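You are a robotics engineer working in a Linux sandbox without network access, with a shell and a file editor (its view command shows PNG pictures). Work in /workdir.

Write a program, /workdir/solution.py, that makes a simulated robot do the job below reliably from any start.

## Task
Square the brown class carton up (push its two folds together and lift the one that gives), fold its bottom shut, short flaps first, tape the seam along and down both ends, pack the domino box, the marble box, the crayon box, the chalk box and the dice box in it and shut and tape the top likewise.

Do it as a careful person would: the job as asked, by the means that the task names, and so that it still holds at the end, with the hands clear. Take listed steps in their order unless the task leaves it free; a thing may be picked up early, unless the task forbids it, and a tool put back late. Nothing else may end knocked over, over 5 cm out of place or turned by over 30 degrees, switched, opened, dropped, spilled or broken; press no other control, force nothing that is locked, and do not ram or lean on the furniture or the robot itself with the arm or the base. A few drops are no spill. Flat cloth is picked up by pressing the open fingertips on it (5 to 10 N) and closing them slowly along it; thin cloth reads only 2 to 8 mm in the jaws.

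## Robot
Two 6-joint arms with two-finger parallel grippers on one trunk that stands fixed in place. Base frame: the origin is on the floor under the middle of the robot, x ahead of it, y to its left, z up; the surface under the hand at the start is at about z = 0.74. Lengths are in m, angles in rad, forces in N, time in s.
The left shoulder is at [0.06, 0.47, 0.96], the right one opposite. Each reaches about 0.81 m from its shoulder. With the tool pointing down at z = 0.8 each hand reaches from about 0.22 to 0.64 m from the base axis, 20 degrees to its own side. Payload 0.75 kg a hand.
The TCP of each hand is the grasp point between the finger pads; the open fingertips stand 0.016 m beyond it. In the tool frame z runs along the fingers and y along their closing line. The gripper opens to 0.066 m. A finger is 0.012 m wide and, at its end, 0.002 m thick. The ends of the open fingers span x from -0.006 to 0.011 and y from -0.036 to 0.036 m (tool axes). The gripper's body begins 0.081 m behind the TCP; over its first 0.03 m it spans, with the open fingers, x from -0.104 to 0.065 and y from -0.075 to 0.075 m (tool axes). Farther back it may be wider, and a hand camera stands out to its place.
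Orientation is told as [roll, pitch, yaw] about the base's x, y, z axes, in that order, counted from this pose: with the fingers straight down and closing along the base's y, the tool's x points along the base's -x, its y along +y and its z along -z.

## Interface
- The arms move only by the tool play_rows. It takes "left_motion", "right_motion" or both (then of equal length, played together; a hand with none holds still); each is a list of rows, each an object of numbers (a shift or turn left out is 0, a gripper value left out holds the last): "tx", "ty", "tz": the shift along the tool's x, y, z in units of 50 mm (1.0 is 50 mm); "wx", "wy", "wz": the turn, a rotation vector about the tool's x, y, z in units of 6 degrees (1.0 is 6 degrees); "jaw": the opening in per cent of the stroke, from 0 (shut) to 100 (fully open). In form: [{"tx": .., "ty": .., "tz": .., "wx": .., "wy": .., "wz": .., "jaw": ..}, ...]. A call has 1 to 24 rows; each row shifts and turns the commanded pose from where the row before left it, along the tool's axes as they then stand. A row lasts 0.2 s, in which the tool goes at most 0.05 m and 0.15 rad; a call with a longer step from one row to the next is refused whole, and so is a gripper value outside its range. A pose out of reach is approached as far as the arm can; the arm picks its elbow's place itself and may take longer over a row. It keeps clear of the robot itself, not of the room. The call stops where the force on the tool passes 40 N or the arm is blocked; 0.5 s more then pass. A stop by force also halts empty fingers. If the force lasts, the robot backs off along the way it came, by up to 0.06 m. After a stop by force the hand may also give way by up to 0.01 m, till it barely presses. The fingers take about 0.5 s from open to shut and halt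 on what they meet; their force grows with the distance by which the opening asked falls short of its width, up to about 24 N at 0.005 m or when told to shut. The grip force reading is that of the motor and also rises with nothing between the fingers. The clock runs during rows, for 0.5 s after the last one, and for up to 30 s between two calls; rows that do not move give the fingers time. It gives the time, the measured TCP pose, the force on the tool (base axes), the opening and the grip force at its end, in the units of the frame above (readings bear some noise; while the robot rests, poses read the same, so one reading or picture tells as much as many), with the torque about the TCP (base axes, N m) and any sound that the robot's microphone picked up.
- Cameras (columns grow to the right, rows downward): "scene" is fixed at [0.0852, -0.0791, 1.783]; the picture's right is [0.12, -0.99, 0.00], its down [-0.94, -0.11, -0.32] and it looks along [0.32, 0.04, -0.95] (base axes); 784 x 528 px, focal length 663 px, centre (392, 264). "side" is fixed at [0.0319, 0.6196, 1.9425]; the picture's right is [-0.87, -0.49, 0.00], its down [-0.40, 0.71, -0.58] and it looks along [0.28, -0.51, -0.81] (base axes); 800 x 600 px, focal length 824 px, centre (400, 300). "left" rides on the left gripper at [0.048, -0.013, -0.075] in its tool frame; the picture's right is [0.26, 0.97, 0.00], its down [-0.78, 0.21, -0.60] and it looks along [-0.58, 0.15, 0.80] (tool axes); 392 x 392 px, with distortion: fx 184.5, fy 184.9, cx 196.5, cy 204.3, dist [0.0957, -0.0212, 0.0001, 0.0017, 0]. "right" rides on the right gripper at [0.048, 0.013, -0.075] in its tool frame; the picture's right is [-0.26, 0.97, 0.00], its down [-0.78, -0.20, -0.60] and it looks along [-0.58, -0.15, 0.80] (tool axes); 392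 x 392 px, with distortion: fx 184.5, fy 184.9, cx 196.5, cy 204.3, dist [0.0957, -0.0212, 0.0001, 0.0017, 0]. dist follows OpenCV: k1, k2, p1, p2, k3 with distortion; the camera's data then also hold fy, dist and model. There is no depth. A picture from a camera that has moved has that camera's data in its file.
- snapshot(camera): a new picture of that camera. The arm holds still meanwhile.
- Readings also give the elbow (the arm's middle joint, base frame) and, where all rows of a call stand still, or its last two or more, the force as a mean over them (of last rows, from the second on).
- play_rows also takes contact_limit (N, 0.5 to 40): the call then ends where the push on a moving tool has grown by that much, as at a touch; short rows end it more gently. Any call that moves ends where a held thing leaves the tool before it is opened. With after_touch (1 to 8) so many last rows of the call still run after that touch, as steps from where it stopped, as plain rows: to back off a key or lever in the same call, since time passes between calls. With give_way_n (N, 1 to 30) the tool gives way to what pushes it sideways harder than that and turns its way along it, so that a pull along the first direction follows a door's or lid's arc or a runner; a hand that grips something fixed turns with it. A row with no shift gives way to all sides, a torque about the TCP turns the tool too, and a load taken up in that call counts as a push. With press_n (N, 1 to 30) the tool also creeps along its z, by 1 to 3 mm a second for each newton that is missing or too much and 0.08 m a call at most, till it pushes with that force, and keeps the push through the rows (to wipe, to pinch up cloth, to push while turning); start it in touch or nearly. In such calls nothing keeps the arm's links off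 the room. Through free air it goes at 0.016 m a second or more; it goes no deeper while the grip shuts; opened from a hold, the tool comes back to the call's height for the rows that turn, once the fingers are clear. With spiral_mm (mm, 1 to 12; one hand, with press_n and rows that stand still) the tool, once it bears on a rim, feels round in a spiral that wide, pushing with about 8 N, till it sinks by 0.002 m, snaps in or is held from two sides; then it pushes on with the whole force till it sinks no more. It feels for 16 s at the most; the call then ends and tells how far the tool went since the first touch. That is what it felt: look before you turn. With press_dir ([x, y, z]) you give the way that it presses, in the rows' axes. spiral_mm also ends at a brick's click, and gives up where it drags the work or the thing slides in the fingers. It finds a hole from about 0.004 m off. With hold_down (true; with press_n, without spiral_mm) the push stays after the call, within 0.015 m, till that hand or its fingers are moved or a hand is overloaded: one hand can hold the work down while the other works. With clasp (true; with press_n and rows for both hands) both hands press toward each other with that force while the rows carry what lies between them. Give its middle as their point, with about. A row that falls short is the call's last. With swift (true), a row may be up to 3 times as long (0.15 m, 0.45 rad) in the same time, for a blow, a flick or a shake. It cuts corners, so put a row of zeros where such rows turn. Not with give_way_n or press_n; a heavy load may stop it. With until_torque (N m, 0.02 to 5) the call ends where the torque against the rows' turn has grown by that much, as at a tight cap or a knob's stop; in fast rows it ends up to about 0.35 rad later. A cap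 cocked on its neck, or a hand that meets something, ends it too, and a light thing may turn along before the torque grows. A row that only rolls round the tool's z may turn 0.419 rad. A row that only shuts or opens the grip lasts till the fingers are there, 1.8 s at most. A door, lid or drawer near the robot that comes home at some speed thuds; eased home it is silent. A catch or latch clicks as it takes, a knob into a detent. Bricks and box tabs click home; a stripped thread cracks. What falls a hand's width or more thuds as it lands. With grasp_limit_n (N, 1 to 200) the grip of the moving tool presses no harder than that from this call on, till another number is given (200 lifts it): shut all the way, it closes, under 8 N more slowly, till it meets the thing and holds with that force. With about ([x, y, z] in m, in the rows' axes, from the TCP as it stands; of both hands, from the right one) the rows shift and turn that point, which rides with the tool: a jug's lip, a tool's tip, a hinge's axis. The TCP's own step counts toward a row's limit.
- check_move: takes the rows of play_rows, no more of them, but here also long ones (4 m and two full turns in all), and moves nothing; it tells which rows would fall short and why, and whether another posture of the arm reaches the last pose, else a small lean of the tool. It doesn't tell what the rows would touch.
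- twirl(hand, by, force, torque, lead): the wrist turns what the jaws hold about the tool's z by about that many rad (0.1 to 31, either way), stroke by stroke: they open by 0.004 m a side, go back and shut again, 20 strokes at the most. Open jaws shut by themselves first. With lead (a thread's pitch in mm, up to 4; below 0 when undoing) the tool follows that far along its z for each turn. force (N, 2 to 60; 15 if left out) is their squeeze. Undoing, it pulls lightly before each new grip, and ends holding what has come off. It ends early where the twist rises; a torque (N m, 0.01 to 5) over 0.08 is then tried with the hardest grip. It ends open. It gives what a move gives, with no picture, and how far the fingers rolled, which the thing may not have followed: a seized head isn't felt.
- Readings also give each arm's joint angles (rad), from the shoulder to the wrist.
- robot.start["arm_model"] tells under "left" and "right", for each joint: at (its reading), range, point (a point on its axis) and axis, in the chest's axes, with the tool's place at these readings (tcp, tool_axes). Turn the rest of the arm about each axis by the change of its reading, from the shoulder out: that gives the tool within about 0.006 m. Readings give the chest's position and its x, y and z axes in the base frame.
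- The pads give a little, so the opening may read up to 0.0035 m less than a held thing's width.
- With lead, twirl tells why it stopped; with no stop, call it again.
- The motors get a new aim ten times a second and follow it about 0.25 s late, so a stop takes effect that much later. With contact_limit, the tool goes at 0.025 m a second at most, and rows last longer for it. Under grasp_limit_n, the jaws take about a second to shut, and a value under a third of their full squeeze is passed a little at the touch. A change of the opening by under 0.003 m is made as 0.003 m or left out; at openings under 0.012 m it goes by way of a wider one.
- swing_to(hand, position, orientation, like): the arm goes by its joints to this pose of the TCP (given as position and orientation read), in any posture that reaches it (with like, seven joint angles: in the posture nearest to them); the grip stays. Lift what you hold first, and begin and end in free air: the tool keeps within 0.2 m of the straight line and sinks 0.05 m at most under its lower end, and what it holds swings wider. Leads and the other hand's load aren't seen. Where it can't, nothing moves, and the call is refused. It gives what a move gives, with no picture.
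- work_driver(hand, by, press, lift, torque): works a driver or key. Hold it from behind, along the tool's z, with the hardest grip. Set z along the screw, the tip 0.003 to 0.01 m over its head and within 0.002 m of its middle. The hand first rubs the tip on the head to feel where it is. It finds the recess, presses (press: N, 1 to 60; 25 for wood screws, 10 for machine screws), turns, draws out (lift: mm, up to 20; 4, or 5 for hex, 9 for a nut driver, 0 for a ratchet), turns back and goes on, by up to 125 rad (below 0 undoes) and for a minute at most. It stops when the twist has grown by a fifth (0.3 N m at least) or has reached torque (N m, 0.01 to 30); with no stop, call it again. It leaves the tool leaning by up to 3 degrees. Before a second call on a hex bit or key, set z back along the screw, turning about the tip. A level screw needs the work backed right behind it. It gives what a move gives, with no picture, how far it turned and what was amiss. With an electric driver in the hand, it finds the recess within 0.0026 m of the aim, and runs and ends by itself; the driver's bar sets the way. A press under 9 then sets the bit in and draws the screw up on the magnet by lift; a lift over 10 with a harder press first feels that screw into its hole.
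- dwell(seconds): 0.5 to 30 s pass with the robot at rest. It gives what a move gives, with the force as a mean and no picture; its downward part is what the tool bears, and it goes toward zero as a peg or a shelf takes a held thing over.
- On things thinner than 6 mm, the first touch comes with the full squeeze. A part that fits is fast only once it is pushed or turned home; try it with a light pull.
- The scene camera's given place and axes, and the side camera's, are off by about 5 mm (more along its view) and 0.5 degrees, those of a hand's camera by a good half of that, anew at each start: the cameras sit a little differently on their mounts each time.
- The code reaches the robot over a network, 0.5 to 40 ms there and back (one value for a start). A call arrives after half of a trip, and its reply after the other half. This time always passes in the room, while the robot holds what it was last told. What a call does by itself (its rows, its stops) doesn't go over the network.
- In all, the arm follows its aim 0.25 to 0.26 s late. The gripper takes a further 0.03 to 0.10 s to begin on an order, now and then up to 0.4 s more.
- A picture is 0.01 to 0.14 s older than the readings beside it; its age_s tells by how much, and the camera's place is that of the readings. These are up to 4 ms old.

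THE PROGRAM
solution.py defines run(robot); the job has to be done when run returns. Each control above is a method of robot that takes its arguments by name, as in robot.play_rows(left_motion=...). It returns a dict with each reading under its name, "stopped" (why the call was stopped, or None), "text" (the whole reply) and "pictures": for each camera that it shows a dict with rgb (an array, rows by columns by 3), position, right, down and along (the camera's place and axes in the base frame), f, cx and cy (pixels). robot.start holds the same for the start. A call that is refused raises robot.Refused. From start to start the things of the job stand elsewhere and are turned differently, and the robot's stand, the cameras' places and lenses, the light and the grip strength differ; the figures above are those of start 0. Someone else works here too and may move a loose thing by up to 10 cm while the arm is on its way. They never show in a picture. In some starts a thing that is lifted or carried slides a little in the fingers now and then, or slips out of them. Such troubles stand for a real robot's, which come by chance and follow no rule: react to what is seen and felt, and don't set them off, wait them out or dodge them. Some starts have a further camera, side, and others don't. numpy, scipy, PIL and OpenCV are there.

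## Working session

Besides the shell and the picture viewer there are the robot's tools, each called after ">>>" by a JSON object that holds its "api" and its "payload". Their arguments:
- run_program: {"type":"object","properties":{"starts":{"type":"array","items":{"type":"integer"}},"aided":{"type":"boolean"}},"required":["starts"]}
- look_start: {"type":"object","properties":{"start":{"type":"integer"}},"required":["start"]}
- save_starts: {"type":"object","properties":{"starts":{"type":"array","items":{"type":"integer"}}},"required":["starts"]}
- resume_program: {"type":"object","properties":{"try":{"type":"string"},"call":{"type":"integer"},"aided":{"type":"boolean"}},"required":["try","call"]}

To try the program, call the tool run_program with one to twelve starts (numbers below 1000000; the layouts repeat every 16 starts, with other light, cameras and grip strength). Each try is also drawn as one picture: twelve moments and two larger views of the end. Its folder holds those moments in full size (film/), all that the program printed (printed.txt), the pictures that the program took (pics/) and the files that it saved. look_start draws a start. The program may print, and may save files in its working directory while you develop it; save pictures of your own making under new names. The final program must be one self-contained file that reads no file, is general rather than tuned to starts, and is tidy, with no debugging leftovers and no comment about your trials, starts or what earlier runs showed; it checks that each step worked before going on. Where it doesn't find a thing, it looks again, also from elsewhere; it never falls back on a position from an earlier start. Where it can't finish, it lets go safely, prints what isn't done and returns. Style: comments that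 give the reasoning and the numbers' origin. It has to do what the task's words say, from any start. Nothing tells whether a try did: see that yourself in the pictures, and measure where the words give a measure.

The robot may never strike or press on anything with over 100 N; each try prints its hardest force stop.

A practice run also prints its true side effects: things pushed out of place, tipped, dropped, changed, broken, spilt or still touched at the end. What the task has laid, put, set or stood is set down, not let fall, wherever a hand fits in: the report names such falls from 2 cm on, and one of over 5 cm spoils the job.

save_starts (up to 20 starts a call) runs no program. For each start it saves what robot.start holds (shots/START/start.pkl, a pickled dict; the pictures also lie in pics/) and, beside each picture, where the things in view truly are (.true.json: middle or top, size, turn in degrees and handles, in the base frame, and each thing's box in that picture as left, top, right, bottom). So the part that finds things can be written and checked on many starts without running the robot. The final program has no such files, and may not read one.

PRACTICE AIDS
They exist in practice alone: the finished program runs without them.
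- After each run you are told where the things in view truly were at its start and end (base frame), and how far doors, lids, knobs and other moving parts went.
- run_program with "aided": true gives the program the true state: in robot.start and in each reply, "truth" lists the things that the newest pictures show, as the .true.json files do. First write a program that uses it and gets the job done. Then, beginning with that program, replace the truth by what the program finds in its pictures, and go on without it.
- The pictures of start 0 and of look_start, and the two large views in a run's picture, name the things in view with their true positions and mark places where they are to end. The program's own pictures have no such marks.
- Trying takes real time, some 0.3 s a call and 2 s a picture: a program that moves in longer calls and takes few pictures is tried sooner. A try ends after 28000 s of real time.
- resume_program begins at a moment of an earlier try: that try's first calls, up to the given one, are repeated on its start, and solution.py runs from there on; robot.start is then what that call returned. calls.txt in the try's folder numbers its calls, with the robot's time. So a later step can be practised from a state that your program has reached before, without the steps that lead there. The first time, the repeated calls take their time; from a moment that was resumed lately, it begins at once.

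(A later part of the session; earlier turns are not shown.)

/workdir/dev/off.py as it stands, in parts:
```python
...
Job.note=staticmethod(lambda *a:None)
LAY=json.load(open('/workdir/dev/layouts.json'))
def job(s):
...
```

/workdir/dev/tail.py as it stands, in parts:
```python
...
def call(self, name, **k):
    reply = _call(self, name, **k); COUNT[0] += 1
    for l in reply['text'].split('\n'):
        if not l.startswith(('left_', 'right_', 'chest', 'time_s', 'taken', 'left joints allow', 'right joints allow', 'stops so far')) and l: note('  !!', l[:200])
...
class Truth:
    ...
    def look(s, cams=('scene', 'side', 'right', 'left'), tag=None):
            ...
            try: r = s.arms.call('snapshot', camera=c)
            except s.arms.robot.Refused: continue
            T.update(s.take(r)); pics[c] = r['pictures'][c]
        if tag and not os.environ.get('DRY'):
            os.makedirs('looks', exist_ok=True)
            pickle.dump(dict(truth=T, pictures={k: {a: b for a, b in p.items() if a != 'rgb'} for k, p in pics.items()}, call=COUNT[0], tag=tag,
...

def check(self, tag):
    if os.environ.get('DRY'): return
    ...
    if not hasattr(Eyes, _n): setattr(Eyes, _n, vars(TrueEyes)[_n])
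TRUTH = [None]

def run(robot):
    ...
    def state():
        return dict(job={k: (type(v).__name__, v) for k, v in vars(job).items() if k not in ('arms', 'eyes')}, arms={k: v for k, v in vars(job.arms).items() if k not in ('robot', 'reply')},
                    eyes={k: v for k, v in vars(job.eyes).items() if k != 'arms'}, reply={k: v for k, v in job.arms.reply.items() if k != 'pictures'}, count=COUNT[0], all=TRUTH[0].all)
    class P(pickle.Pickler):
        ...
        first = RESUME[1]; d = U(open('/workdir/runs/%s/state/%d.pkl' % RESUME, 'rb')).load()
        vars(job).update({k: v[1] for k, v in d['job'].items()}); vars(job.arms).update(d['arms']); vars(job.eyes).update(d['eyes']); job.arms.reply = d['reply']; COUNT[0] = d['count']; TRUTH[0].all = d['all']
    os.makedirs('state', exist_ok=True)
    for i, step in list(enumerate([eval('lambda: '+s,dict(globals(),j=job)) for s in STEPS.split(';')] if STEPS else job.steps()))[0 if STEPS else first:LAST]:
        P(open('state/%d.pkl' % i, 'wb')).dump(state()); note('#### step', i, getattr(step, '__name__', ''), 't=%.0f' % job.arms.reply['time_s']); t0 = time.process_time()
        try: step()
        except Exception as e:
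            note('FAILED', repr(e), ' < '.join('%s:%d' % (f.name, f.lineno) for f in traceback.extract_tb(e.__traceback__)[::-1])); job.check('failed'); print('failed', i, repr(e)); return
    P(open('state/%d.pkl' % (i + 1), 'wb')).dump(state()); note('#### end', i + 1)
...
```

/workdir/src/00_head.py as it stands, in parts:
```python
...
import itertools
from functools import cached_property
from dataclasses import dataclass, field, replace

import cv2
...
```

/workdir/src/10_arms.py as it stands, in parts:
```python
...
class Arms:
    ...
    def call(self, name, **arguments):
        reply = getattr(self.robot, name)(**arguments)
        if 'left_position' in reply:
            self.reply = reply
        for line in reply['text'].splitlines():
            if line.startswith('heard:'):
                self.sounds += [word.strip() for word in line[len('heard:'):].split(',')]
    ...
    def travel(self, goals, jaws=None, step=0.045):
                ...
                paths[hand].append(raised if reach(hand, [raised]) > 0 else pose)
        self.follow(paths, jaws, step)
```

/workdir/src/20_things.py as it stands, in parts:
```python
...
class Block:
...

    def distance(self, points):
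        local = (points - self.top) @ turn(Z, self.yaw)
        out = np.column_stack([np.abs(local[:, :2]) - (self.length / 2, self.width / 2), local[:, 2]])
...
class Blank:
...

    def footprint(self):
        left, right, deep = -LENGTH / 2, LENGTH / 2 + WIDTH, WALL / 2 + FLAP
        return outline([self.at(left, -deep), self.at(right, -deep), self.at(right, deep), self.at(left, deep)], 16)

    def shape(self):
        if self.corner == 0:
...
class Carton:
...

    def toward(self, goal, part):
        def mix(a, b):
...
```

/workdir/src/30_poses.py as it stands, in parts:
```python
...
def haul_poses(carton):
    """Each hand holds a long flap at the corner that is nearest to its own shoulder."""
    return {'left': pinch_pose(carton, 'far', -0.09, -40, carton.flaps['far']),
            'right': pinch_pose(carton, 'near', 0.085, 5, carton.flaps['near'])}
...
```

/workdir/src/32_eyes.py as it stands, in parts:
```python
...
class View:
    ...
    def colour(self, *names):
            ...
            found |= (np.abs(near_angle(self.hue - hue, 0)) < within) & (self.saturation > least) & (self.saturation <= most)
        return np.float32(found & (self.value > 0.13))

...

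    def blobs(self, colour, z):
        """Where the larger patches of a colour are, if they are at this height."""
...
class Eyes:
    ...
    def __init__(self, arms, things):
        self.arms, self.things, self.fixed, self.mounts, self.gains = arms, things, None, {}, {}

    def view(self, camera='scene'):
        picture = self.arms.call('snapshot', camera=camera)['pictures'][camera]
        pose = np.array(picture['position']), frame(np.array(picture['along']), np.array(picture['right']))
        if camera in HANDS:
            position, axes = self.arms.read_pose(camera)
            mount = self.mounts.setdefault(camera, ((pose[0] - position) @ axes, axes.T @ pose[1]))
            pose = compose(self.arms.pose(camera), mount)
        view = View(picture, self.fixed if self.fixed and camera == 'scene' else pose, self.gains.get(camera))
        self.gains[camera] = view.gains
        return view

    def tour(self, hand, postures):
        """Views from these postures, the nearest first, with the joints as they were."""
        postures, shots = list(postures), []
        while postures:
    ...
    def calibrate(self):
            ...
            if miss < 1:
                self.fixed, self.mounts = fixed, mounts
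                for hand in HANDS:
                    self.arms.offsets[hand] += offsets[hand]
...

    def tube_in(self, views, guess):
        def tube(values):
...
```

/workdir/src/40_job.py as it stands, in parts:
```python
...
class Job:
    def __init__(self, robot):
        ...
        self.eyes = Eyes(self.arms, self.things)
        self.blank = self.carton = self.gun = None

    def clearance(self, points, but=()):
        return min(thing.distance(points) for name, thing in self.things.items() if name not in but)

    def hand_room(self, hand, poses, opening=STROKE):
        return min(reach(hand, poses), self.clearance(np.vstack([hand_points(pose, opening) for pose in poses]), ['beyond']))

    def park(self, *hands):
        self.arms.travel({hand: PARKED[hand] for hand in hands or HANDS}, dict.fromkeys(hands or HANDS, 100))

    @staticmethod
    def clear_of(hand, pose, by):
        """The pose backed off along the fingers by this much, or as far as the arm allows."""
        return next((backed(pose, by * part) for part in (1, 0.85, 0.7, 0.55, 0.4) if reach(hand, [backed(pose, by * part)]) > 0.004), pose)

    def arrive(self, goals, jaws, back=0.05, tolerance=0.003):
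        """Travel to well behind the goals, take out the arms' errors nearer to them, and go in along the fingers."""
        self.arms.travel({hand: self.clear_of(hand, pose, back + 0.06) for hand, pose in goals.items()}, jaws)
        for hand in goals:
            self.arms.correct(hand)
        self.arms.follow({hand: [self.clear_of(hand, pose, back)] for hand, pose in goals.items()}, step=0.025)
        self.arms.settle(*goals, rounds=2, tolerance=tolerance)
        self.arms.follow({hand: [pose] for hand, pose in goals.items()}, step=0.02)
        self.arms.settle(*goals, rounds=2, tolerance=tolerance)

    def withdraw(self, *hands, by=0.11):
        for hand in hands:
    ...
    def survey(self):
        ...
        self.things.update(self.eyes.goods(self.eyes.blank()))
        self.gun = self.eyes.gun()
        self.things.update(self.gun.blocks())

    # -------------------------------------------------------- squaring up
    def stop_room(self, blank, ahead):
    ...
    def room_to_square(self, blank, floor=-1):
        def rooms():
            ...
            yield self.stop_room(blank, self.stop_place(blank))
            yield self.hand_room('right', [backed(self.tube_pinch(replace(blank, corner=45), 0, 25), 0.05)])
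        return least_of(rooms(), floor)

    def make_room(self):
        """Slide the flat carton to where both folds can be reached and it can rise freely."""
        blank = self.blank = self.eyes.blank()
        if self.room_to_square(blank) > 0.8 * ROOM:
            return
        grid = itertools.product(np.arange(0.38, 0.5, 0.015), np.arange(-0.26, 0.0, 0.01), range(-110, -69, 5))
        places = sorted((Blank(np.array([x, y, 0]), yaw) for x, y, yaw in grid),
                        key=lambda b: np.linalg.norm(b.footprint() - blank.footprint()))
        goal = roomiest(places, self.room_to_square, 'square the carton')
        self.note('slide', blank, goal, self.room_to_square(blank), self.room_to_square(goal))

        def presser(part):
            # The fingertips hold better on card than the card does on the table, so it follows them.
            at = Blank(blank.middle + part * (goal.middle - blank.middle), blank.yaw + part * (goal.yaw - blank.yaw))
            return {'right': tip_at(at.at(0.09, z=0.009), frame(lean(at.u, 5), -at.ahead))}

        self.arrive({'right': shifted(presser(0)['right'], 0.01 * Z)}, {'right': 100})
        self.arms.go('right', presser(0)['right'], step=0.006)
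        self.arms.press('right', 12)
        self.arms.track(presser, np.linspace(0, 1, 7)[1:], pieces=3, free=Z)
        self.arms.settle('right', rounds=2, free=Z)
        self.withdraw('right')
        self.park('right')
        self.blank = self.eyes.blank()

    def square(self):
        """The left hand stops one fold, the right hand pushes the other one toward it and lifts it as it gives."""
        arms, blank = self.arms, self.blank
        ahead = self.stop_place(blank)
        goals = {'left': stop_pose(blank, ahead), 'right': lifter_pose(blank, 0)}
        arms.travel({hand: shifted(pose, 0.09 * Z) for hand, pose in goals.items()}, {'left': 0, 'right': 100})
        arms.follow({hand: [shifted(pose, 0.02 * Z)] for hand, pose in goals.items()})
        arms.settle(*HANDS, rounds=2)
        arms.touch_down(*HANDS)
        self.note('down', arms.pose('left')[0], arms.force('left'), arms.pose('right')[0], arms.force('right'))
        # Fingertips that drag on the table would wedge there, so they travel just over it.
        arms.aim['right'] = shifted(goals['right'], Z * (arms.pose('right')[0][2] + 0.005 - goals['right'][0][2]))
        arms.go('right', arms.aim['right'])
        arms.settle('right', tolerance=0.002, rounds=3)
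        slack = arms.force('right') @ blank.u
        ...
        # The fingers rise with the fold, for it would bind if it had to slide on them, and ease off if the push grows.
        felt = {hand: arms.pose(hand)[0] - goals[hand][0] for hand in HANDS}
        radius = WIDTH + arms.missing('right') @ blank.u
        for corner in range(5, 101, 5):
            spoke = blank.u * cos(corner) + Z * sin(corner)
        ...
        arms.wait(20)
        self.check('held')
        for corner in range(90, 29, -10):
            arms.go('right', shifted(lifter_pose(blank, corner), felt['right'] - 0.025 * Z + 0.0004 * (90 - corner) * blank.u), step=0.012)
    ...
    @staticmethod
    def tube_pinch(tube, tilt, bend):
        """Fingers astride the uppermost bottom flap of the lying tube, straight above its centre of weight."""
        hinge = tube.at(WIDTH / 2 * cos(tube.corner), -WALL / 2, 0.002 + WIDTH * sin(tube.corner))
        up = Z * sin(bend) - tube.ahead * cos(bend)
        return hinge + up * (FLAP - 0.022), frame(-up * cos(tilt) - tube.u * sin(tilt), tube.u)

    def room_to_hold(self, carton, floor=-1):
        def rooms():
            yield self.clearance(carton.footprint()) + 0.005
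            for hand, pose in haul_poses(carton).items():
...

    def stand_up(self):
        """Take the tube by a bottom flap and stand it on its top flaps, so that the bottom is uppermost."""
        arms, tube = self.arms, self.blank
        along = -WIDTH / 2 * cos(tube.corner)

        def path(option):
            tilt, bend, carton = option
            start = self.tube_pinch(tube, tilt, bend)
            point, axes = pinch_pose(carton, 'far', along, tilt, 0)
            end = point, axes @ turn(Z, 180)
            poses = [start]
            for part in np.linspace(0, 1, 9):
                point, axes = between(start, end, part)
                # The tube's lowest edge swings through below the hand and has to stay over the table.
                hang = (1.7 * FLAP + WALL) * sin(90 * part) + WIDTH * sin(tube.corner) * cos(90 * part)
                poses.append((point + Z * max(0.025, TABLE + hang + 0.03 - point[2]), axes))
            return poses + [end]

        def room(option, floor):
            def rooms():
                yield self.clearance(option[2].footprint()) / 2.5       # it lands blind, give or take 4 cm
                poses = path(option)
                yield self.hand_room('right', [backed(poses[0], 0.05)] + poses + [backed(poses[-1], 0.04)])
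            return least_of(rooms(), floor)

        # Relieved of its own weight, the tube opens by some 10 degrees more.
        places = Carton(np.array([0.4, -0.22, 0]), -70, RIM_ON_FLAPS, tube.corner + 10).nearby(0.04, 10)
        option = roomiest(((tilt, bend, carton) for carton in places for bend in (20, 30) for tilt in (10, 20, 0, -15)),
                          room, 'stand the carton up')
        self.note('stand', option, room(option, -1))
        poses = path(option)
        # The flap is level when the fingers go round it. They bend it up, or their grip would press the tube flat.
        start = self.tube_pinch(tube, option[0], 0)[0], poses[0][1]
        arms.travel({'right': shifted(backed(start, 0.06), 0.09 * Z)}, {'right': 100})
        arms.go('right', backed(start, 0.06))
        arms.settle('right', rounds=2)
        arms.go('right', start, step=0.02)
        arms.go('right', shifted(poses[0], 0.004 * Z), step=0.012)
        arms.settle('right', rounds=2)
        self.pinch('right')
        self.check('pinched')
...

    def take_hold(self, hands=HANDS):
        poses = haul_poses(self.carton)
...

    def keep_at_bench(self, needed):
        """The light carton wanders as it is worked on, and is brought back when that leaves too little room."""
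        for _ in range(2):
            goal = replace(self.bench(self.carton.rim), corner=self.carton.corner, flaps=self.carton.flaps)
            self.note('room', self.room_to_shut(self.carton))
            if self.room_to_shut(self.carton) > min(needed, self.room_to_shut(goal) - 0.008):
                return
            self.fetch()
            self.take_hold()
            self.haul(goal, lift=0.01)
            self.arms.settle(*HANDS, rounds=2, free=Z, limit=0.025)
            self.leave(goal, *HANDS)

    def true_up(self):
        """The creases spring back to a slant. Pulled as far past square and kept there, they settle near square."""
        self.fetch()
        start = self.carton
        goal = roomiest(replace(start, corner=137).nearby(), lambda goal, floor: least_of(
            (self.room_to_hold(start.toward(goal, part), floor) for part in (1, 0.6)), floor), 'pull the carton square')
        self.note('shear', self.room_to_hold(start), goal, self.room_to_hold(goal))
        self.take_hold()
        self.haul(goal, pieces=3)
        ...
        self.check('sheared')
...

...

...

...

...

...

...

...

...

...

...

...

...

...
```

View /workdir/v/m.png

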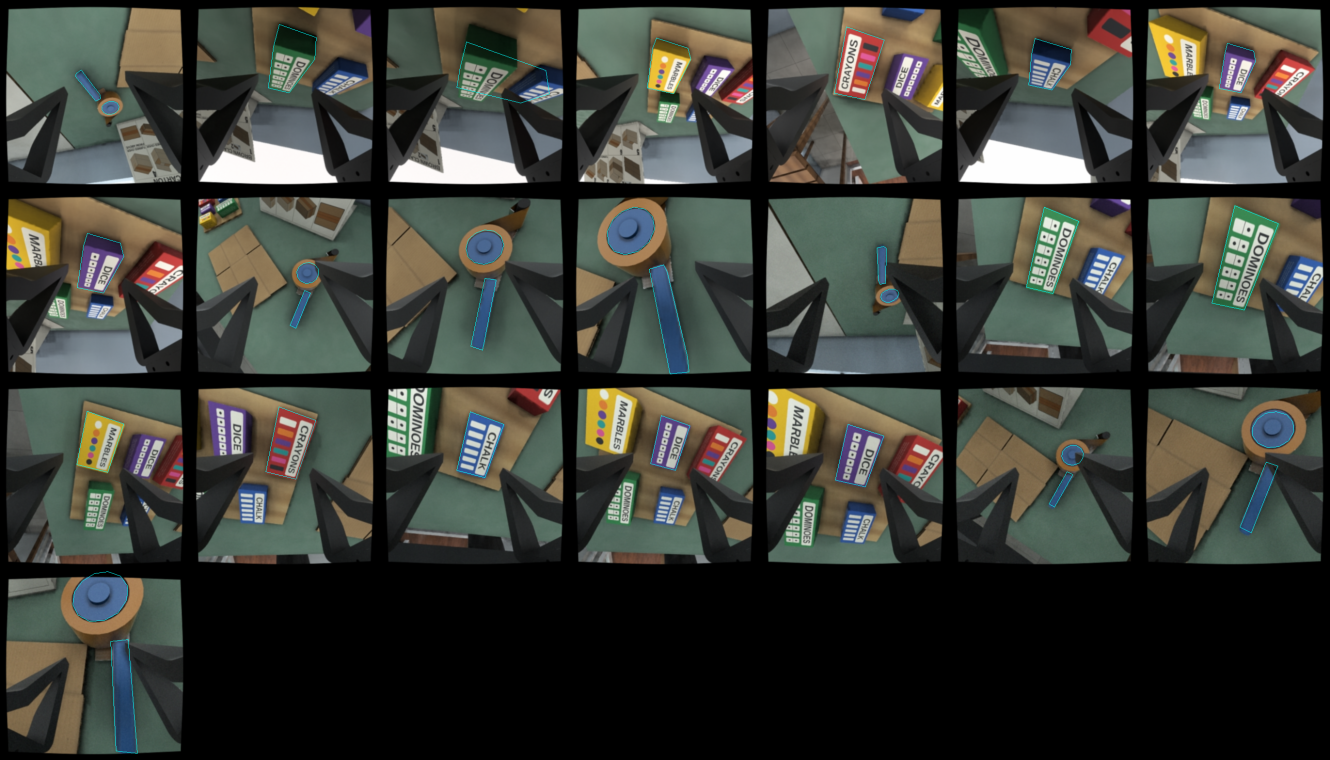

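```bash
cd /workdir; cp -r src dev/src_ctx10; cat > /tmp/e.py <<'EOF'
import sys; sys.path.insert(0,'/workdir/dev')
from ed import *
# ---- arms
sub('''        reply = getattr(self.robot, name)(**arguments)
''','''        try:
            reply = getattr(self.robot, name)(**arguments)
        except self.robot.Refused as refusal:
            raise Snag(str(refusal)) from refusal
''')
sub("            except s.arms.robot.Refused: continue","            except Snag: continue")
# ---- eyes
sub("(self.value > 0.13))", "(self.value > 0.08))")
swap("    def view(self, camera='scene'):", "    def tour(self", '''    def view(self, camera='scene'):
        if camera == 'scene' and self.latest[0] is self.arms.reply:
            return self.latest[1]       # nothing has been done since
        picture = self.arms.call('snapshot', camera=camera)['pictures'][camera]
        pose = np.array(picture['position']), frame(np.array(picture['along']), np.array(picture['right']))
        if camera in HANDS:
            position, axes = self.arms.read_pose(camera)
            mount = self.mounts.setdefault(camera, ((pose[0] - position) @ axes, axes.T @ pose[1]))
            pose = compose(self.arms.pose(camera), mount)
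        view = View(picture, self.fixed if self.fixed and camera == 'scene' else pose, self.gains.get(camera))
        self.gains[camera], self.latest = view.gains, (self.arms.reply if camera == 'scene' else None, view)
        return view

''')
sub("        self.arms, self.things, self.fixed, self.mounts, self.gains = arms, things, None, {}, {}\n",
"""        self.arms, self.things = arms, things
        self.fixed, self.mounts, self.gains = None, {}, {}       # the scene camera's pose, the hand cameras', and their balance
        self.latest = None, None
""")
sub("self.fixed, self.mounts = fixed, mounts\n", "self.fixed, self.mounts, self.latest = fixed, mounts, (None, None)\n")
sub('''    def blobs(self, colour, z):''', '''    def misfit(self, evidence, shape):
        """What speaks against the shape within its outline and for it just outside, as a share of its area."""
        inside = self.mask(shape)
        around = cv2.dilate(inside, np.ones((31, 31))) - inside
        return ((evidence < 0) * inside + (evidence > 0) * around).sum() / max(inside.sum(), 1)

    def blobs(self, colour, z):''')
swap("    def tube_in(self, views, guess):", "    @staticmethod\n    def gun_in", '''    def fits(self, views, thing, share):
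        misfit = min(view.misfit(self.card(view), thing.shape()) for view in views)
        note('fit', thing, share, misfit)
        return thing if share > 0.45 and misfit < 0.1 else None

    def tube_in(self, views, guess):
        def tube(values):
            return Blank(level(values), values[2], max(values[3], 1))

        starts = [(*guess.middle[:2] + (x, y), guess.yaw + yaw, corner) for x in SEARCH for y in SEARCH for yaw in (-20, 0, 20) for corner in (5, 45)]
        values, share = match([(view, self.card(view)) for view in views], lambda v: tube(v).shape(), starts, (0.015, 0.015, 6, 8))
        return self.fits(views, tube(values), share)

    def tube(self, guess):
        return self.search('the opened carton', lambda views: self.tube_in(views, guess), 'right', guess.at(0.05), 0.96)

    def carton_in(self, views, guess):
        """First the walls are placed, then each flap is tried at all angles. Its free edge shows even in front of card."""
        def carton(values):
            return Carton(level(values), values[2], guess.rim, values[3], dict(zip(guess.flaps, values[4:])))

        def bonus(values):
            """In pixels; a flap that is 20 degrees from where it is expected costs about two rows of them."""
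            tried = carton(values)
            return sum(4 * view.trace(tried.edge(wall, FLAP)) for view in views for wall in tried.flaps) - 12 * np.abs(values[4:] - flaps).sum()

        sights, flaps = [(view, self.card(view)) for view in views], np.array(list(guess.flaps.values()), float)
        starts = [(*guess.middle[:2] + (x, y), guess.yaw + yaw, guess.corner) for x in SEARCH for y in SEARCH for yaw in range(-75, 76, 25)]
        values, _ = match(sights, lambda v: carton([*v, *flaps]).shape(), starts, (0.015, 0.015, 6, 8))
        values, picks = np.append(values, flaps), np.eye(8)[4:]
        for _ in range(2):
            starts = [values + pick * (angle - values @ pick) for pick in picks for angle in range(-40, 111, 10)]
            values, share = match(sights, lambda v: carton(v).shape(), [values] + starts, (0.004, 0.004, 2, 3, 6, 6, 6, 6), bonus)
        if max(values[6:]) > 75 or guess.rim == RIM_ON_BOTTOM:
            # A long flap that is down, above or below, keeps the corners square, and with less left open the fit is closer.
            flaps = np.where((values[4:] > 75) & (max(values[6:]) > 75), 90, values[4:])
            place, share = match(sights, lambda v: carton([*v, 90, *flaps]).shape(), [values[:3]], (0.004, 0.004, 2))
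            values = [*place, 90, *flaps]
        return self.fits(views, carton(values), share)

    def carton(self, guess):
        hand = 'right' if self.arms.aim['right'] is PARKED['right'] else None
        return self.search('the carton', lambda views: self.carton_in(views, guess), hand, guess.at(0), guess.rim + FLAP + 0.04)

''')
sub("        self.follow(paths, jaws, step)\n", "        self.follow(paths, jaws, step)\n        self.aim.update(goals)\n")
swap("    @staticmethod\n    def box_in(", "    @staticmethod\n    def board_in", '''    @staticmethod
    def box_in(views, name, floor, where, near=None):
        """The box whose foot is at the height floor(place), at a place that where(place) allows. Its label is white."""
        size = BOXES[name]

        def box(values):
            return Block(level(values) + Z * (floor(level(values)) + size[2]), values[2], *size)

        spots = [spot for view in views for spot in view.blobs(name, near.top[2] if near else TABLE + size[2]) if where(spot)]
        starts = [(*spot[:2], yaw) for spot in spots for yaw in range(0, 180, 20)] + ([(*near.top[:2], near.yaw)] if near else [])
        sights = [(view, view.colour(name) + 0.4 * view.white() - 0.6 * view.colour('card', 'table')) for view in views]
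        values, share = match(sights, lambda v: box(v).shape(), starts, (0.008, 0.008, 8))
        note('box', name, values, share)
        return box(values) if share > 0.1 else None

''')
# ---- poses
sub("pinch_pose(carton, 'far', -0.09, -40, carton.flaps['far'])", "pinch_pose(carton, 'far', -0.06, -42, carton.flaps['far'])")
sub('''    """Each hand holds a long flap at the corner that is nearest to its own shoulder."""''', '''    """Each hand holds a long flap toward its own shoulder. The left one has to lean, and stays 2 cm over the short flap."""''')
sub('''    def distance(self, points):
        local''', '''    def footprint(self):
        return outline(self.shape()[0][[0, 2, 6, 4]], 5)

    def distance(self, points):
        local''')
sub('''    def toward(self, goal, part):''', '''    def block(self):
        """The room that it takes with its flaps up and spread."""
        return Block(self.at(0, z=FLAP), self.yaw, LENGTH + 0.02, WIDTH + 0.05)

    def holds(self, place):
        return all(np.abs((place - self.middle) @ turn(Z, self.yaw))[:2] < (LENGTH / 2, WIDTH / 2))

    def toward(self, goal, part):''')
# ---- job
swap("    def clearance(self, points, but=()):", "    def park(self", '''    def clearance(self, points, but=()):
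        return min(thing.distance(points) for name, thing in self.things.items() if name not in but)

    def hand_room(self, hand, poses, opening=STROKE):
        return min(reach(hand, poses), self.clearance(np.vstack([hand_points(pose, opening) for pose in poses]), ['beyond']))

''')
sub('''    def arrive(self, goals''', '''    @staticmethod
    def raised(hand, pose, by):
        """The pose lifted by this much, or as far as the arm allows, and drawn toward the shoulder if need be."""
        inward = unit(level(SHOULDER[hand] - pose[0]))
        choice = (shifted(pose, by * part * Z + near * inward) for part in (1, 0.75, 0.5, 0.25) for near in (0, 0.02, 0.04, 0.07))
        return next((pose for pose in choice if reach(hand, [pose]) > 0.004), pose)

    def arrive(self, goals''')
swap("    def make_room(self):", "    def square(self):", '''    def make_room(self):
        """Slide the flat carton to where both folds can be reached and it can rise freely."""
        for _ in range(4):
            blank = self.blank
            if self.room_to_square(blank) > 0.8 * ROOM:
                return
            grid = itertools.product(np.arange(0.38, 0.5, 0.015), np.arange(-0.26, 0.0, 0.01), range(-110, -69, 5))
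            places = sorted((Blank(np.array([x, y, 0]), yaw) for x, y, yaw in grid),
                            key=lambda b: np.linalg.norm(b.footprint() - blank.footprint()))
            goal = roomiest(places, self.room_to_square, 'square the carton')
            self.note('slide', blank, goal, self.room_to_square(blank), self.room_to_square(goal))
            if self.room_to_square(blank) > max(0.004, self.room_to_square(goal) - 0.01):
                return
            self.slide_flat(goal)

    def slide_flat(self, goal):
        """The fingertips hold better on card than the card does on the table, so it follows them."""
        arms, blank, height = self.arms, self.blank, 0.028

        def presser(part):
            at = Blank(blank.middle + part * (goal.middle - blank.middle), blank.yaw + part * (goal.yaw - blank.yaw))
            return {'right': tip_at(at.at(0.09, z=height), frame(lean(at.u, 5), at.u))}

        self.arrive(presser(0), {'right': 100})
        arms.touch_down('right')
        height += (arms.pose('right')[0] - presser(0)['right'][0])[2]
        arms.go('right', presser(0)['right'])
        arms.press('right', 12)
        self.note('pressed', height, arms.force('right'))
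        arms.track(presser, np.linspace(0, 1, 7)[1:], pieces=3, free=Z)
        arms.settle('right', rounds=2, free=Z)
        self.withdraw('right')
        self.park('right')
        self.blank = self.eyes.blank()

''')
sub('''        arms, blank = self.arms, self.blank
        ahead = self.stop_place(blank)
''','''        self.blank = self.eyes.tube(self.blank) if self.blank else self.eyes.blank()
        if self.blank.corner > 30:
            return
        if self.blank.corner < 10:
            self.blank = self.eyes.blank()
            self.make_room()
        arms, blank = self.arms, self.blank
        ahead = self.stop_place(blank)
''')
sub("        arms.aim['right'] = shifted(goals['right'], Z * (arms.pose('right')[0][2] + 0.005 - goals['right'][0][2]))\n        arms.go('right', arms.aim['right'])\n",
    "        arms.go('right', shifted(lifter_pose(blank, blank.corner), Z * (arms.pose('right')[0][2] + 0.005 - goals['right'][0][2])))\n")
sub("felt = {hand: arms.pose(hand)[0] - goals[hand][0] for hand in HANDS}", "felt = {'left': arms.pose('left')[0] - goals['left'][0], 'right': arms.pose('right')[0] - lifter_pose(blank, blank.corner)[0]}")
sub("for corner in range(5, 101, 5):", "for corner in np.arange(blank.corner + 5, 101, 5):")
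sub('''    def tube_pinch(tube, tilt, bend):
        """Fingers astride the uppermost bottom flap of the lying tube, straight above its centre of weight."""
        hinge = tube.at(WIDTH / 2 * cos(tube.corner), -WALL / 2, 0.002 + WIDTH * sin(tube.corner))
        up = Z * sin(bend) - tube.ahead * cos(bend)
        return hinge + up * (FLAP - 0.022), frame(-up * cos(tilt) - tube.u * sin(tilt), tube.u)
''','''    def tube_pinch(tube, tilt, bend):
        """Fingers astride the uppermost bottom flap of the lying tube, straight above its centre of weight. The flap is
        level when they go round it. They bend it up, or their grip would press the tube flat. The three poses of that."""
        hinge = tube.at(WIDTH / 2 * cos(tube.corner), -WALL / 2, 0.002 + WIDTH * sin(tube.corner))
        up = Z * sin(bend) - tube.ahead * cos(bend)
        axes = frame(-up * cos(tilt) - tube.u * sin(tilt), tube.u)
        astride = hinge - tube.ahead * (FLAP - 0.022), axes
        return [backed(astride, 0.06), astride, (hinge + up * (FLAP - 0.022), axes)]
''')
sub("[backed(self.tube_pinch(replace(blank, corner=45), 0, 25), 0.05)])", "self.tube_pinch(replace(blank, corner=45), 0, 35))")
swap("    def stand_up(self):", "    def take_hold(self", '''    def stand_up(self):
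        """Take the tube by a bottom flap and stand it on its top flaps, so that the bottom is uppermost."""
        if self.carton:
            return      # the last try has left it standing after all
        self.square()
        arms, tube = self.arms, self.blank
        along = -WIDTH / 2 * cos(tube.corner)

        def path(option):
            tilt, bend, carton = option
            poses = self.tube_pinch(tube, tilt, bend)
            point, axes = pinch_pose(carton, 'far', along, tilt, 0)
            start, end = poses[-1], (point, axes @ turn(Z, 180))
            for part in np.linspace(0, 1, 9):
                point, axes = between(start, end, part)
                # The tube's lowest edge swings through below the hand and has to stay over the table.
                hang = (1.7 * FLAP + WALL) * sin(90 * part) + WIDTH * sin(tube.corner) * cos(90 * part)
                poses.append((point + Z * max(0.025, TABLE + hang + 0.03 - point[2]), axes))
            return poses + [end]

        def room(option, floor):
            def rooms():
                yield self.clearance(option[2].footprint()) / 2
                poses = path(option)
                yield self.hand_room('right', poses + [backed(poses[-1], 0.04)])
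            return least_of(rooms(), floor)

        # Relieved of its own weight, the tube opens by some 10 degrees more.
        places = Carton(np.array([0.4, -0.18, 0]), -55, RIM_ON_FLAPS, tube.corner + 11).nearby(0.05, 15)
        option = roomiest(((tilt, bend, carton) for carton in places for bend in (20, 30, 38) for tilt in (10, 20, 0, -15)),
                          room, 'stand the carton up', enough=0.02)
        self.note('stand', option, room(option, -1))
        poses = path(option)
        arms.travel({'right': shifted(poses[0], 0.09 * Z)}, {'right': 100})
        arms.go('right', poses[0])
        arms.settle('right', rounds=2)
        arms.go('right', poses[1], step=0.02)
        arms.go('right', shifted(poses[2], 0.004 * Z), step=0.012)
        arms.settle('right', rounds=2)
        self.pinch('right')
        arms.follow({'right': poses[3:-1]}, step=0.025)
        arms.settle('right', rounds=2)
        arms.go('right', poses[-1], step=0.008)
        arms.settle('right', rounds=2, free=Z)
        self.leave(option[2], 'right')

    def leave(self, carton, *hands):
        """Let go of the carton, which should now be like this, and see how it is. The hands first rise off the flaps,
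        for an arm lags on its way up, and a finger would hook the short flap."""
        self.arms.let_go(dict.fromkeys(hands, 100))
        self.arms.follow({hand: [self.raised(hand, backed(self.arms.aim[hand], 0.015), 0.06)] for hand in hands}, step=0.02)
        self.arms.follow({hand: [self.clear_of(hand, self.arms.aim[hand], 0.07)] for hand in hands})
        self.park(*hands)
        self.carton = self.eyes.carton(carton)

''')
swap("    def keep_at_bench(self, needed):", "    # -------------------------------------------------------- shutting", '''    def keep_at_bench(self, needed):
        """The light carton wanders as it is worked on, and is brought back when that leaves too little room."""
        goal = replace(self.bench(self.carton.rim), corner=self.carton.corner, flaps=self.carton.flaps)
        goal.yaw = near_angle(goal.yaw, self.carton.yaw)
        needed = min(needed, self.room_to_shut(goal) - 0.008)
        self.note('room', self.room_to_shut(self.carton), needed)
        if max(self.carton.flaps[side] for side in SIDES) > 25:
            self.slide(goal, lambda carton: self.room_to_shut(carton) > needed)
        for _ in range(2):
            if self.room_to_shut(self.carton) > needed:
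                return
            self.fetch()
            self.take_hold()
            self.haul(goal, lift=0.01)
            self.arms.settle(*HANDS, rounds=2, free=Z, limit=0.025)
            self.leave(goal, *HANDS)

    def shear(self, corner):
        """Hold the standing carton at this corner angle for a while."""
        start = self.carton
        goal = roomiest(replace(start, corner=corner).nearby(), lambda goal, floor: least_of(
            (self.room_to_hold(start.toward(goal, part), floor) for part in (1, 0.6)), floor), 'pull the carton square')
        self.note('shear', self.room_to_hold(start), goal, self.room_to_hold(goal))
        self.haul(goal, pieces=3)
        self.arms.settle(*HANDS, rounds=2, limit=0.025)
        self.check('sheared')
        self.arms.wait(30)
        self.haul(replace(self.carton, corner=90), pieces=3)

    def true_up(self):
        """The creases spring back to a slant, at which the push on the short flaps would flatten the carton. Pulled
        as far past square and kept there, they settle near square. The long flaps are then spread."""
        past = 47
        for attempt in range(5):
            slant = 90 - self.carton.corner
            if abs(slant) < 6 and max(self.carton.flaps[side] for side in SIDES) < -6:
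                return
            self.fetch()
            self.take_hold()
            if abs(slant) >= 6:
                # A crease keeps about three quarters of any further bend.
                past = min(past + slant / 0.75, 60) if attempt and slant > 0 else past
                self.shear(90 + (past if slant > 0 else -35))
            self.haul(replace(self.bench(self.carton.rim), flaps=self.carton.flaps), lift=0.012)
            self.spread_and_leave()
        raise Snag('the carton does not stay square')

''')
sub('''        arms.track(poses, range(-5, 116, 10), pieces=5)
''','''        # Card keeps more of a sharper bend, but the boxes leave room for only 20 degrees past level.
        for angles in np.array_split(np.linspace(-5, 110 if carton.rim == RIM_ON_BOTTOM else 115, 13), 5):
            arms.track(poses, angles)
            if max(arms.force(hand)[2] for hand in HANDS) > 18:
                raise Snag('a short flap does not give')
''')
sub('''        self.carton = self.eyes.carton(replace(carton, flaps={**carton.flaps, 'left': 68, 'right': 68}))
''','''        self.carton = self.eyes.carton(replace(carton, flaps={**carton.flaps, 'left': 68, 'right': 68}))
        self.expect(ENDS, 45)

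    def expect(self, walls, angle):
        for wall in walls:
            if self.carton.flaps[wall] < angle:
                raise Snag(f'the {wall} flap is not down')
''')
swap("    def fold_far_flap(self):", "    def fold_near_flap(self):", '''    def crease_far_flap(self):
        """A long flap jams on short flaps that have sprung up, so the right hand holds those down until the far flap
        is over them. That flap is creased in the left hand's grip, since a push would only shove the carton along."""
        arms, carton = self.arms, self.carton
        self.arrive({'right': span_pose(carton, 0.05)}, {'right': 100}, back=0.03)
        arms.go('right', span_pose(carton, -0.008), step=0.012)
        arms.settle('right', rounds=2)
        self.arrive({'left': folder_pose(carton, carton.flaps['far'])}, {'left': 100})
        self.pinch('left')

        def folder(angle):
            return {'left': folder_pose(carton, angle)}

        arms.track(folder, np.linspace(carton.flaps['far'], 58, 10)[1:], pieces=3, limit=0.025)
        self.check('far in')
        arms.wait(4)
        arms.track(folder, (48, 38), limit=0.025)
        arms.let_go({'left': 70})
        self.withdraw('left', by=0.07)

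    def fold_far_flap(self):
        self.keep_at_bench(0.018)
        arms, carton = self.arms, self.carton
        creased = carton.flaps['far'] > 30
        if not creased:
            self.crease_far_flap()

        def pusher(angle):
            return {'left': anchor_pose(carton, angle, 0.052, -0.05)}

        self.arrive(pusher(15), {'left': 0}, back=0.02)
        arms.track(pusher, range(22, 60, 6), pieces=2)
        if not creased:
            self.withdraw('right', by=0.12)
        arms.track(pusher, (70, 80, 90), pieces=2, free=Z)
        arms.press('left', 13)
        arms.settle('left', rounds=2, free=Z)
        self.park('right')
        self.carton = self.eyes.carton(replace(carton, flaps={**carton.flaps, 'left': 90, 'right': 90, 'far': 90}))
        self.expect(['far'], 75)

''')
sub("        self.check('near in')\n", "")
sub("        self.check('flat')\n", "")
sub('''        self.carton = self.eyes.carton(replace(carton, flaps=dict.fromkeys(carton.flaps, 90.0)))
''','''        self.carton = self.eyes.carton(replace(carton, flaps=dict.fromkeys(carton.flaps, 90.0)))
        self.expect(SIDES, 75)

    def shut(self):
        """Fold whatever is not down yet, the short flaps first. The left hand stays on the long flaps."""
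        if min(self.carton.flaps[side] for side in SIDES) > 75:
            self.keep_at_bench(0.012)
            self.straddle()
            return
        if self.carton.flaps['far'] <= 30 and min(self.carton.flaps[end] for end in ENDS) < 45:
            self.true_up()
            self.fold_short_flaps()
        self.fold_far_flap()
        self.fold_near_flap()
''')
swap("    def take_gun(self):", "    # -------------------------------------------------------- carrying between", '''    def take_gun(self):
        arms = self.arms
        arms.travel({'right': self.way_to_gun()[0]}, {'right': 90})
        self.find_gun([self.eyes.view('right')])
        path = self.way_to_gun()
        arms.travel({'right': path[0]})
        arms.follow({'right': path[1:-2]})
        arms.correct('right')
        arms.go('right', path[-2])
        arms.settle('right')
        gun, seen = self.gun, self.find_gun([self.eyes.view('right')])
        if np.linalg.norm(seen.handle - gun.handle) > 0.02:
            raise Snag('the gun has been moved')
        path = self.way_to_gun()
        arms.go('right', path[-1], step=0.015)
        arms.settle('right', rounds=1)
        arms.grip({'right': 0})
        if not 0.017 < arms.width('right') < 0.028:
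            raise Snag('the handle of the gun is not in the fingers')
        self.load = 'right', self.put_gun_back
        arms.follow({'right': path[-2::-1]}, step=0.025)

    def find_gun(self, views=()):
        self.gun = views and self.eyes.gun_in(views, self.gun) or self.eyes.gun()
        self.things.update(self.gun.blocks())
        return self.gun

    def put_gun_back(self):
        arms, path = self.arms, self.way_to_gun()
        arms.travel({'right': path[0]}, step=0.035)
        arms.follow({'right': path[1:-3]})
        arms.correct('right')
        arms.follow({'right': path[-3:-1]})
        arms.settle('right', rounds=3)
        arms.go('right', shifted(path[-1], -0.004 * Z), step=0.01)
        arms.let_go({'right': 90})
        self.load = None
        arms.follow({'right': path[-2::-1]})

    def tape_half(self):
        """From the middle along the seam and down the right end, while the left hand holds the carton and its flaps."""
        self.shut()
        self.take_gun()
        taper = Taper(self.arms, self.carton)
        taper.find_seam(0.02)
        self.note('seam', taper.side, taper.level)
        taper.draw(-0.015)
        taper.fly((0.165, 0.03, 72), (0.165, -0.02, 88))
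        taper.end()
        taper.fly((0.155, 0.015, 85), (0.135, 0.05, 72), (0.1, 0.1, 66))
        self.put_gun_back()
        self.unload('left')
        self.withdraw('left', by=0.08)
        self.park()
        self.carton = self.eyes.carton(self.carton)
        self.expect(SIDES, 75)

    def turn_round(self):
        """The gun would twist in the fingers if it pushed on the left end, so the carton is turned half round instead."""
        goal = self.bench(self.carton.rim)
        self.slide(replace(goal, yaw=goal.yaw + 180, flaps=self.carton.flaps), lambda carton: self.room_to_shut(half_turned(carton)) > 0.012)
        self.carton = half_turned(self.carton)

''')
sub('''        self.gun = self.eyes.gun()
        self.things.update(self.gun.blocks())

    # -------------------------------------------------------- squaring up''','''        self.find_gun()

    # -------------------------------------------------------- squaring up''')
sub("        self.blank = self.carton = self.gun = None\n", "        self.blank = self.carton = self.gun = None\n        self.load = None                # the hand that carries the gun or a box, and the way to put that back\n")
sub("        self.check('clasped')\n", "")
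sub("        self.check('carried')\n", "")
sub("        self.check('held')\n", "")
swap("    def steps(self):", None, '''    # -------------------------------------------------------- packing
    def floor(self, place):
        """The height of what a box at this place stands on."""
        if self.carton.holds(place):
            return FLOOR
        return TABLE + BOARD[2] * (self.things['board'].distance([level(place) + TABLE * Z]) <= 0)

    def box_in(self, views, name, near=None):
        def where(place):       # the gun is as blue as the chalk box
            return 0.15 < place[0] < 0.85 and abs(place[1]) < 0.8 and min(self.things[part].distance([place]) for part in ('gun', 'reel')) > 0.01

        return self.eyes.box_in(views, name, self.floor, where, near)

    def room_to_grip(self, hand, name, box, grip, floor=-1):
        """The fingers pass between the boxes by a near look, and need less room there than elsewhere."""
        def rooms():
            pose = box_grip(box, *grip)
            yield reach(hand, [backed(pose, 0.06), pose, shifted(pose, 0.05 * Z)]) + 0.005
            hull = np.vstack([hand_points(each, STROKE) for each in (pose, backed(pose, 0.06))])
            yield min(self.clearance(hull, ['beyond', 'board', name]) + 0.014, self.carton.block().distance(hull) + 0.005)
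        return least_of(rooms(), floor)

    def stowing_grip(self, name, box):
        """The right hand's better hold for stowing the box from this place, and the room it has."""
        return max((self.room_to_grip('right', name, box, grip), grip) for grip in ((1, PACKING_PITCH, -1), (-1, PACKING_PITCH, -1)))

    def plan_hand_over(self, name):
        """The left hand's hold on a box, and a place on the table where it can leave the box for the right hand."""
        box, size = self.things[name], BOXES[name]
        grips = ((toward, pitch, camera, tilt) for tilt in (0, 8, -8, 15, -15) for pitch in (25, 15, 35, 45) for camera in (-1, 1) for toward in (1, -1))
        grip = roomiest(grips, lambda grip, floor: self.room_to_grip('left', name, box, grip, floor), f'take the {name} box', enough=0.021)

        def room(spot, floor):
            def rooms():
                yield min(self.clearance(spot.footprint(), [name]), self.carton.block().distance(spot.footprint())) + 0.005
                yield self.room_to_grip('left', name, spot, (1, *grip[1:3]), floor)
                yield self.stowing_grip(name, spot)[0]
            return least_of(rooms(), floor)

        grid = itertools.product(np.arange(0.25, 0.56, 0.015), np.arange(-0.08, 0.16, 0.015), range(0, 211, 15))
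        spots = (Block(np.array([x, y, TABLE + size[2]]), yaw, *size)
                 for x, y, yaw in sorted(grid, key=lambda g: np.hypot(g[0] - 0.32, g[1] - 0.04) + abs(g[2] - 105) / 1500))
        spot = roomiest(spots, room, f'hand the {name} box over', enough=0.021)
        self.note('hand over', name, grip, self.room_to_grip('left', name, box, grip), spot.top, spot.yaw, room(spot, -1))
        return grip, spot

    def take(self, hand, name, grip):
        """Pick a box up; the fingers have 5 mm to spare on either side, so the hand looks from near by first."""
        arms, box = self.arms, self.things[name]
        pose = self.clear_of(hand, box_grip(box, *grip), 0.07)
        arms.travel({hand: self.raised(hand, pose, 0.18 if hand == 'right' else 0.08)}, {hand: 100})
        arms.go(hand, pose)
        arms.settle(hand, rounds=2)
        seen = self.box_in([self.eyes.view(hand)], name, box)
        if seen is None or np.linalg.norm(seen.top - box.top) > 0.025 or abs(near_angle(seen.yaw - box.yaw, 0, 180)) > 15:
            raise Snag(f'the {name} box is not where it was')
        box = self.things[name] = replace(seen, yaw=near_angle(seen.yaw, box.yaw, 180))
        pose = box_grip(box, *grip)
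        arms.go(hand, backed(pose, 0.032), step=0.02)
        arms.settle(hand, tolerance=0.002)
        arms.go(hand, pose, step=0.012)
        arms.settle(hand, rounds=1, tolerance=0.002)
        self.note('at box', arms.missing(hand), arms.force(hand))
        if arms.missing(hand)[2] < -0.009:
            raise Snag(f'a finger has come down on the {name} box')
        arms.grip({hand: 0})
        if abs(arms.width(hand) - box.width + 0.001) > 0.005:
            raise Snag(f'the {name} box is not in the fingers')
        self.load = hand, lambda: self.set_down(hand, box_grip(box, *grip[:3]))
        arms.go(hand, self.raised(hand, pose, 0.08), step=0.02)

    def set_down(self, hand, pose):
        arms = self.arms
        arms.travel({hand: self.raised(hand, pose, 0.07)}, step=0.03)
        arms.go(hand, shifted(pose, 0.02 * Z), step=0.02)
        arms.settle(hand, rounds=2)
        arms.go(hand, shifted(pose, -0.003 * Z), step=0.008)
        arms.let_go({hand: 100})
        self.load = None
        arms.go(hand, self.clear_of(hand, arms.aim[hand], 0.05), step=0.02)
        arms.go(hand, self.raised(hand, arms.aim[hand], 0.16 if hand == 'right' else 0.08))

    def stow(self, name):
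        arms, path = self.arms, stowing(self.carton, name)
        arms.go('right', self.raised('right', arms.aim['right'], path[0][0][2] - arms.aim['right'][0][2] + 0.01), step=0.025)
        arms.travel({'right': path[0]}, step=0.03)
        arms.settle('right', rounds=2)
        for pose in path[1:]:
            arms.go('right', pose, step=0.012)
            self.note('stow', arms.missing('right'), arms.force('right'))
            if arms.missing('right')[2] < (-0.025 if pose is path[-1] else -0.012):
                raise Snag(f'the {name} box has met something on its way in')
            arms.correct('right', free=Z)
        arms.let_go({'right': 100 * min(1, (BOXES[name][1] + 0.011) / STROKE)})
        self.load = None
        arms.follow({'right': [backed(path[-1], 0.03), shifted(path[2], 0.01 * Z), path[1], path[0]]}, step=0.015)

    def pack(self, name):
        self.true_up()
        self.keep_at_bench(0.008)
        for other in [each for each in BOXES if each in self.things]:
            self.things[other] = self.box_in([self.eyes.view()], other) or self.things[other]
        box = self.things[name]
        if self.carton.holds(box.top):
            del self.things[name]
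            return
        if self.stowing_grip(name, box)[0] < 0.018:
            grip, spot = self.plan_hand_over(name)
            self.take('left', name, grip)
            self.things[name] = spot
            self.set_down('left', box_grip(spot, 1, *grip[1:3]))
            self.park('left')
        self.take('right', name, self.stowing_grip(name, self.things[name])[1])
        self.stow(name)
        self.arms.grip({'right': 100})
        seen = self.box_in([self.eyes.view('right')], name, slot(self.carton, name))
        self.note('packed', seen and (seen.top - slot(self.carton, name).top) @ turn(Z, self.carton.yaw))
        if seen is None or not self.carton.holds(seen.top):
            raise Snag(f'the {name} box is not to be seen in the carton')
        del self.things[name]
        self.park()
        self.carton = self.eyes.carton(self.carton)

    # -------------------------------------------------------- the whole of it
    def come_away(self):
        """Put back what is carried, let go and park. Each move is tried, whatever became of the one before."""
        arms = self.arms
        moves = []
        if self.load and arms.width(self.load[0]) > 0.012:
            carrier, put_back = self.load
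            moves += [lambda: arms.go(carrier, self.raised(carrier, arms.pose(carrier), max(0.06, 1.03 - arms.pose(carrier)[0][2])), step=0.02), put_back]
        for hand in HANDS:
            arms.yield_up(hand)
            if np.linalg.norm(arms.pose(hand)[0] - PARKED[hand][0]) > 0.05:
                moves += [lambda hand=hand: arms.let_go({hand: 100 * min(1, (arms.width(hand) + 0.012) / STROKE)}),
                          lambda hand=hand: arms.go(hand, self.raised(hand, self.clear_of(hand, arms.pose(hand), 0.03), 0.03), step=0.015),
                          lambda hand=hand: arms.go(hand, self.raised(hand, arms.pose(hand), max(0.06, 1.05 - arms.pose(hand)[0][2])))]
        for move in moves + [self.park]:
            try:
                move()
            except Snag as snag:
                print(f'While coming away: {snag}.')
        self.load = None

    def persist(self, what, step):
        """Every step sets out from what is seen, so that it can be tried again."""
        for tries_left in reversed(range(4)):
            try:
                return step()
            except Snag as snag:
                print(f'Trying to {what}: {snag}.')
                self.note('SNAG', what, snag, trail(snag))
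                self.check('snag')
                self.come_away()
                if not tries_left:
                    raise
                if self.carton:
                    self.carton = self.eyes.carton(self.carton)

    def steps(self):
        def sealing(side):
            return [(f'shut the {side} and tape one half of it', self.tape_half), ('turn the carton round', self.turn_round),
                    (f'tape the other half of the {side}', self.tape_half)]

        return [('look round', self.survey), ('square the carton up', self.square), ('stand the carton up', self.stand_up),
                ('pull the carton square', self.true_up), *sealing('bottom'), ('turn the carton over', self.turn_over),
                *((f'pack the {name} box', partial(self.pack, name)) for name in BOXES), *sealing('top')]
''')
sub("from functools import cached_property\nfrom dataclasses import dataclass, field, replace", "from dataclasses import dataclass, field, replace\nfrom functools import cached_property, partial")
# ---- dev tail
swap("def check(self, tag):", "TRUTH = [None]", '''def trail(e): return ' < '.join('%s:%d' % (f.name, f.lineno) for f in traceback.extract_tb(e.__traceback__)[::-1] if f.name not in ('follow', 'play', 'go', 'persist'))
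def check(self, tag):
    if os.environ.get('DRY'): return
    T = TRUTH[0].look(('scene',), tag=tag); c = TRUTH[0].state(T, self.carton or self.blank); a = self.arms
    note('==', tag, 't=%.0f' % a.reply['time_s'], c,
         *['%s miss %s F %s w %.4f' % (h[0], (a.missing(h) * 1000).round().astype(int), a.force(h).round().astype(int), a.width(h)) for h in HANDS if np.linalg.norm(a.aim[h][0] - PARKED[h][0]) > 0.02])
Job.check = check
_fits = Eyes.fits
def fits(self, views, thing, share):
    got = _fits(self, views, thing, share); T = TRUTH[0].take(LASTSHOT[0]) if LASTSHOT[0] else {}; c = TRUTH[0].walls(T) and TRUTH[0].state(T, thing)
    if c and type(c) is type(thing): note('      truth', c, 'err', ((thing.middle - c.middle)[:2] * 1000).round(), '%.1f' % near_angle(thing.yaw - c.yaw, 0, 180))
    return got
Eyes.fits = fits
LASTSHOT = [None]
''')
sub("    reply = _call(self, name, **k); COUNT[0] += 1\n", """    try: reply = _call(self, name, **k)
    finally: COUNT[0] += 1
    if name == 'snapshot':
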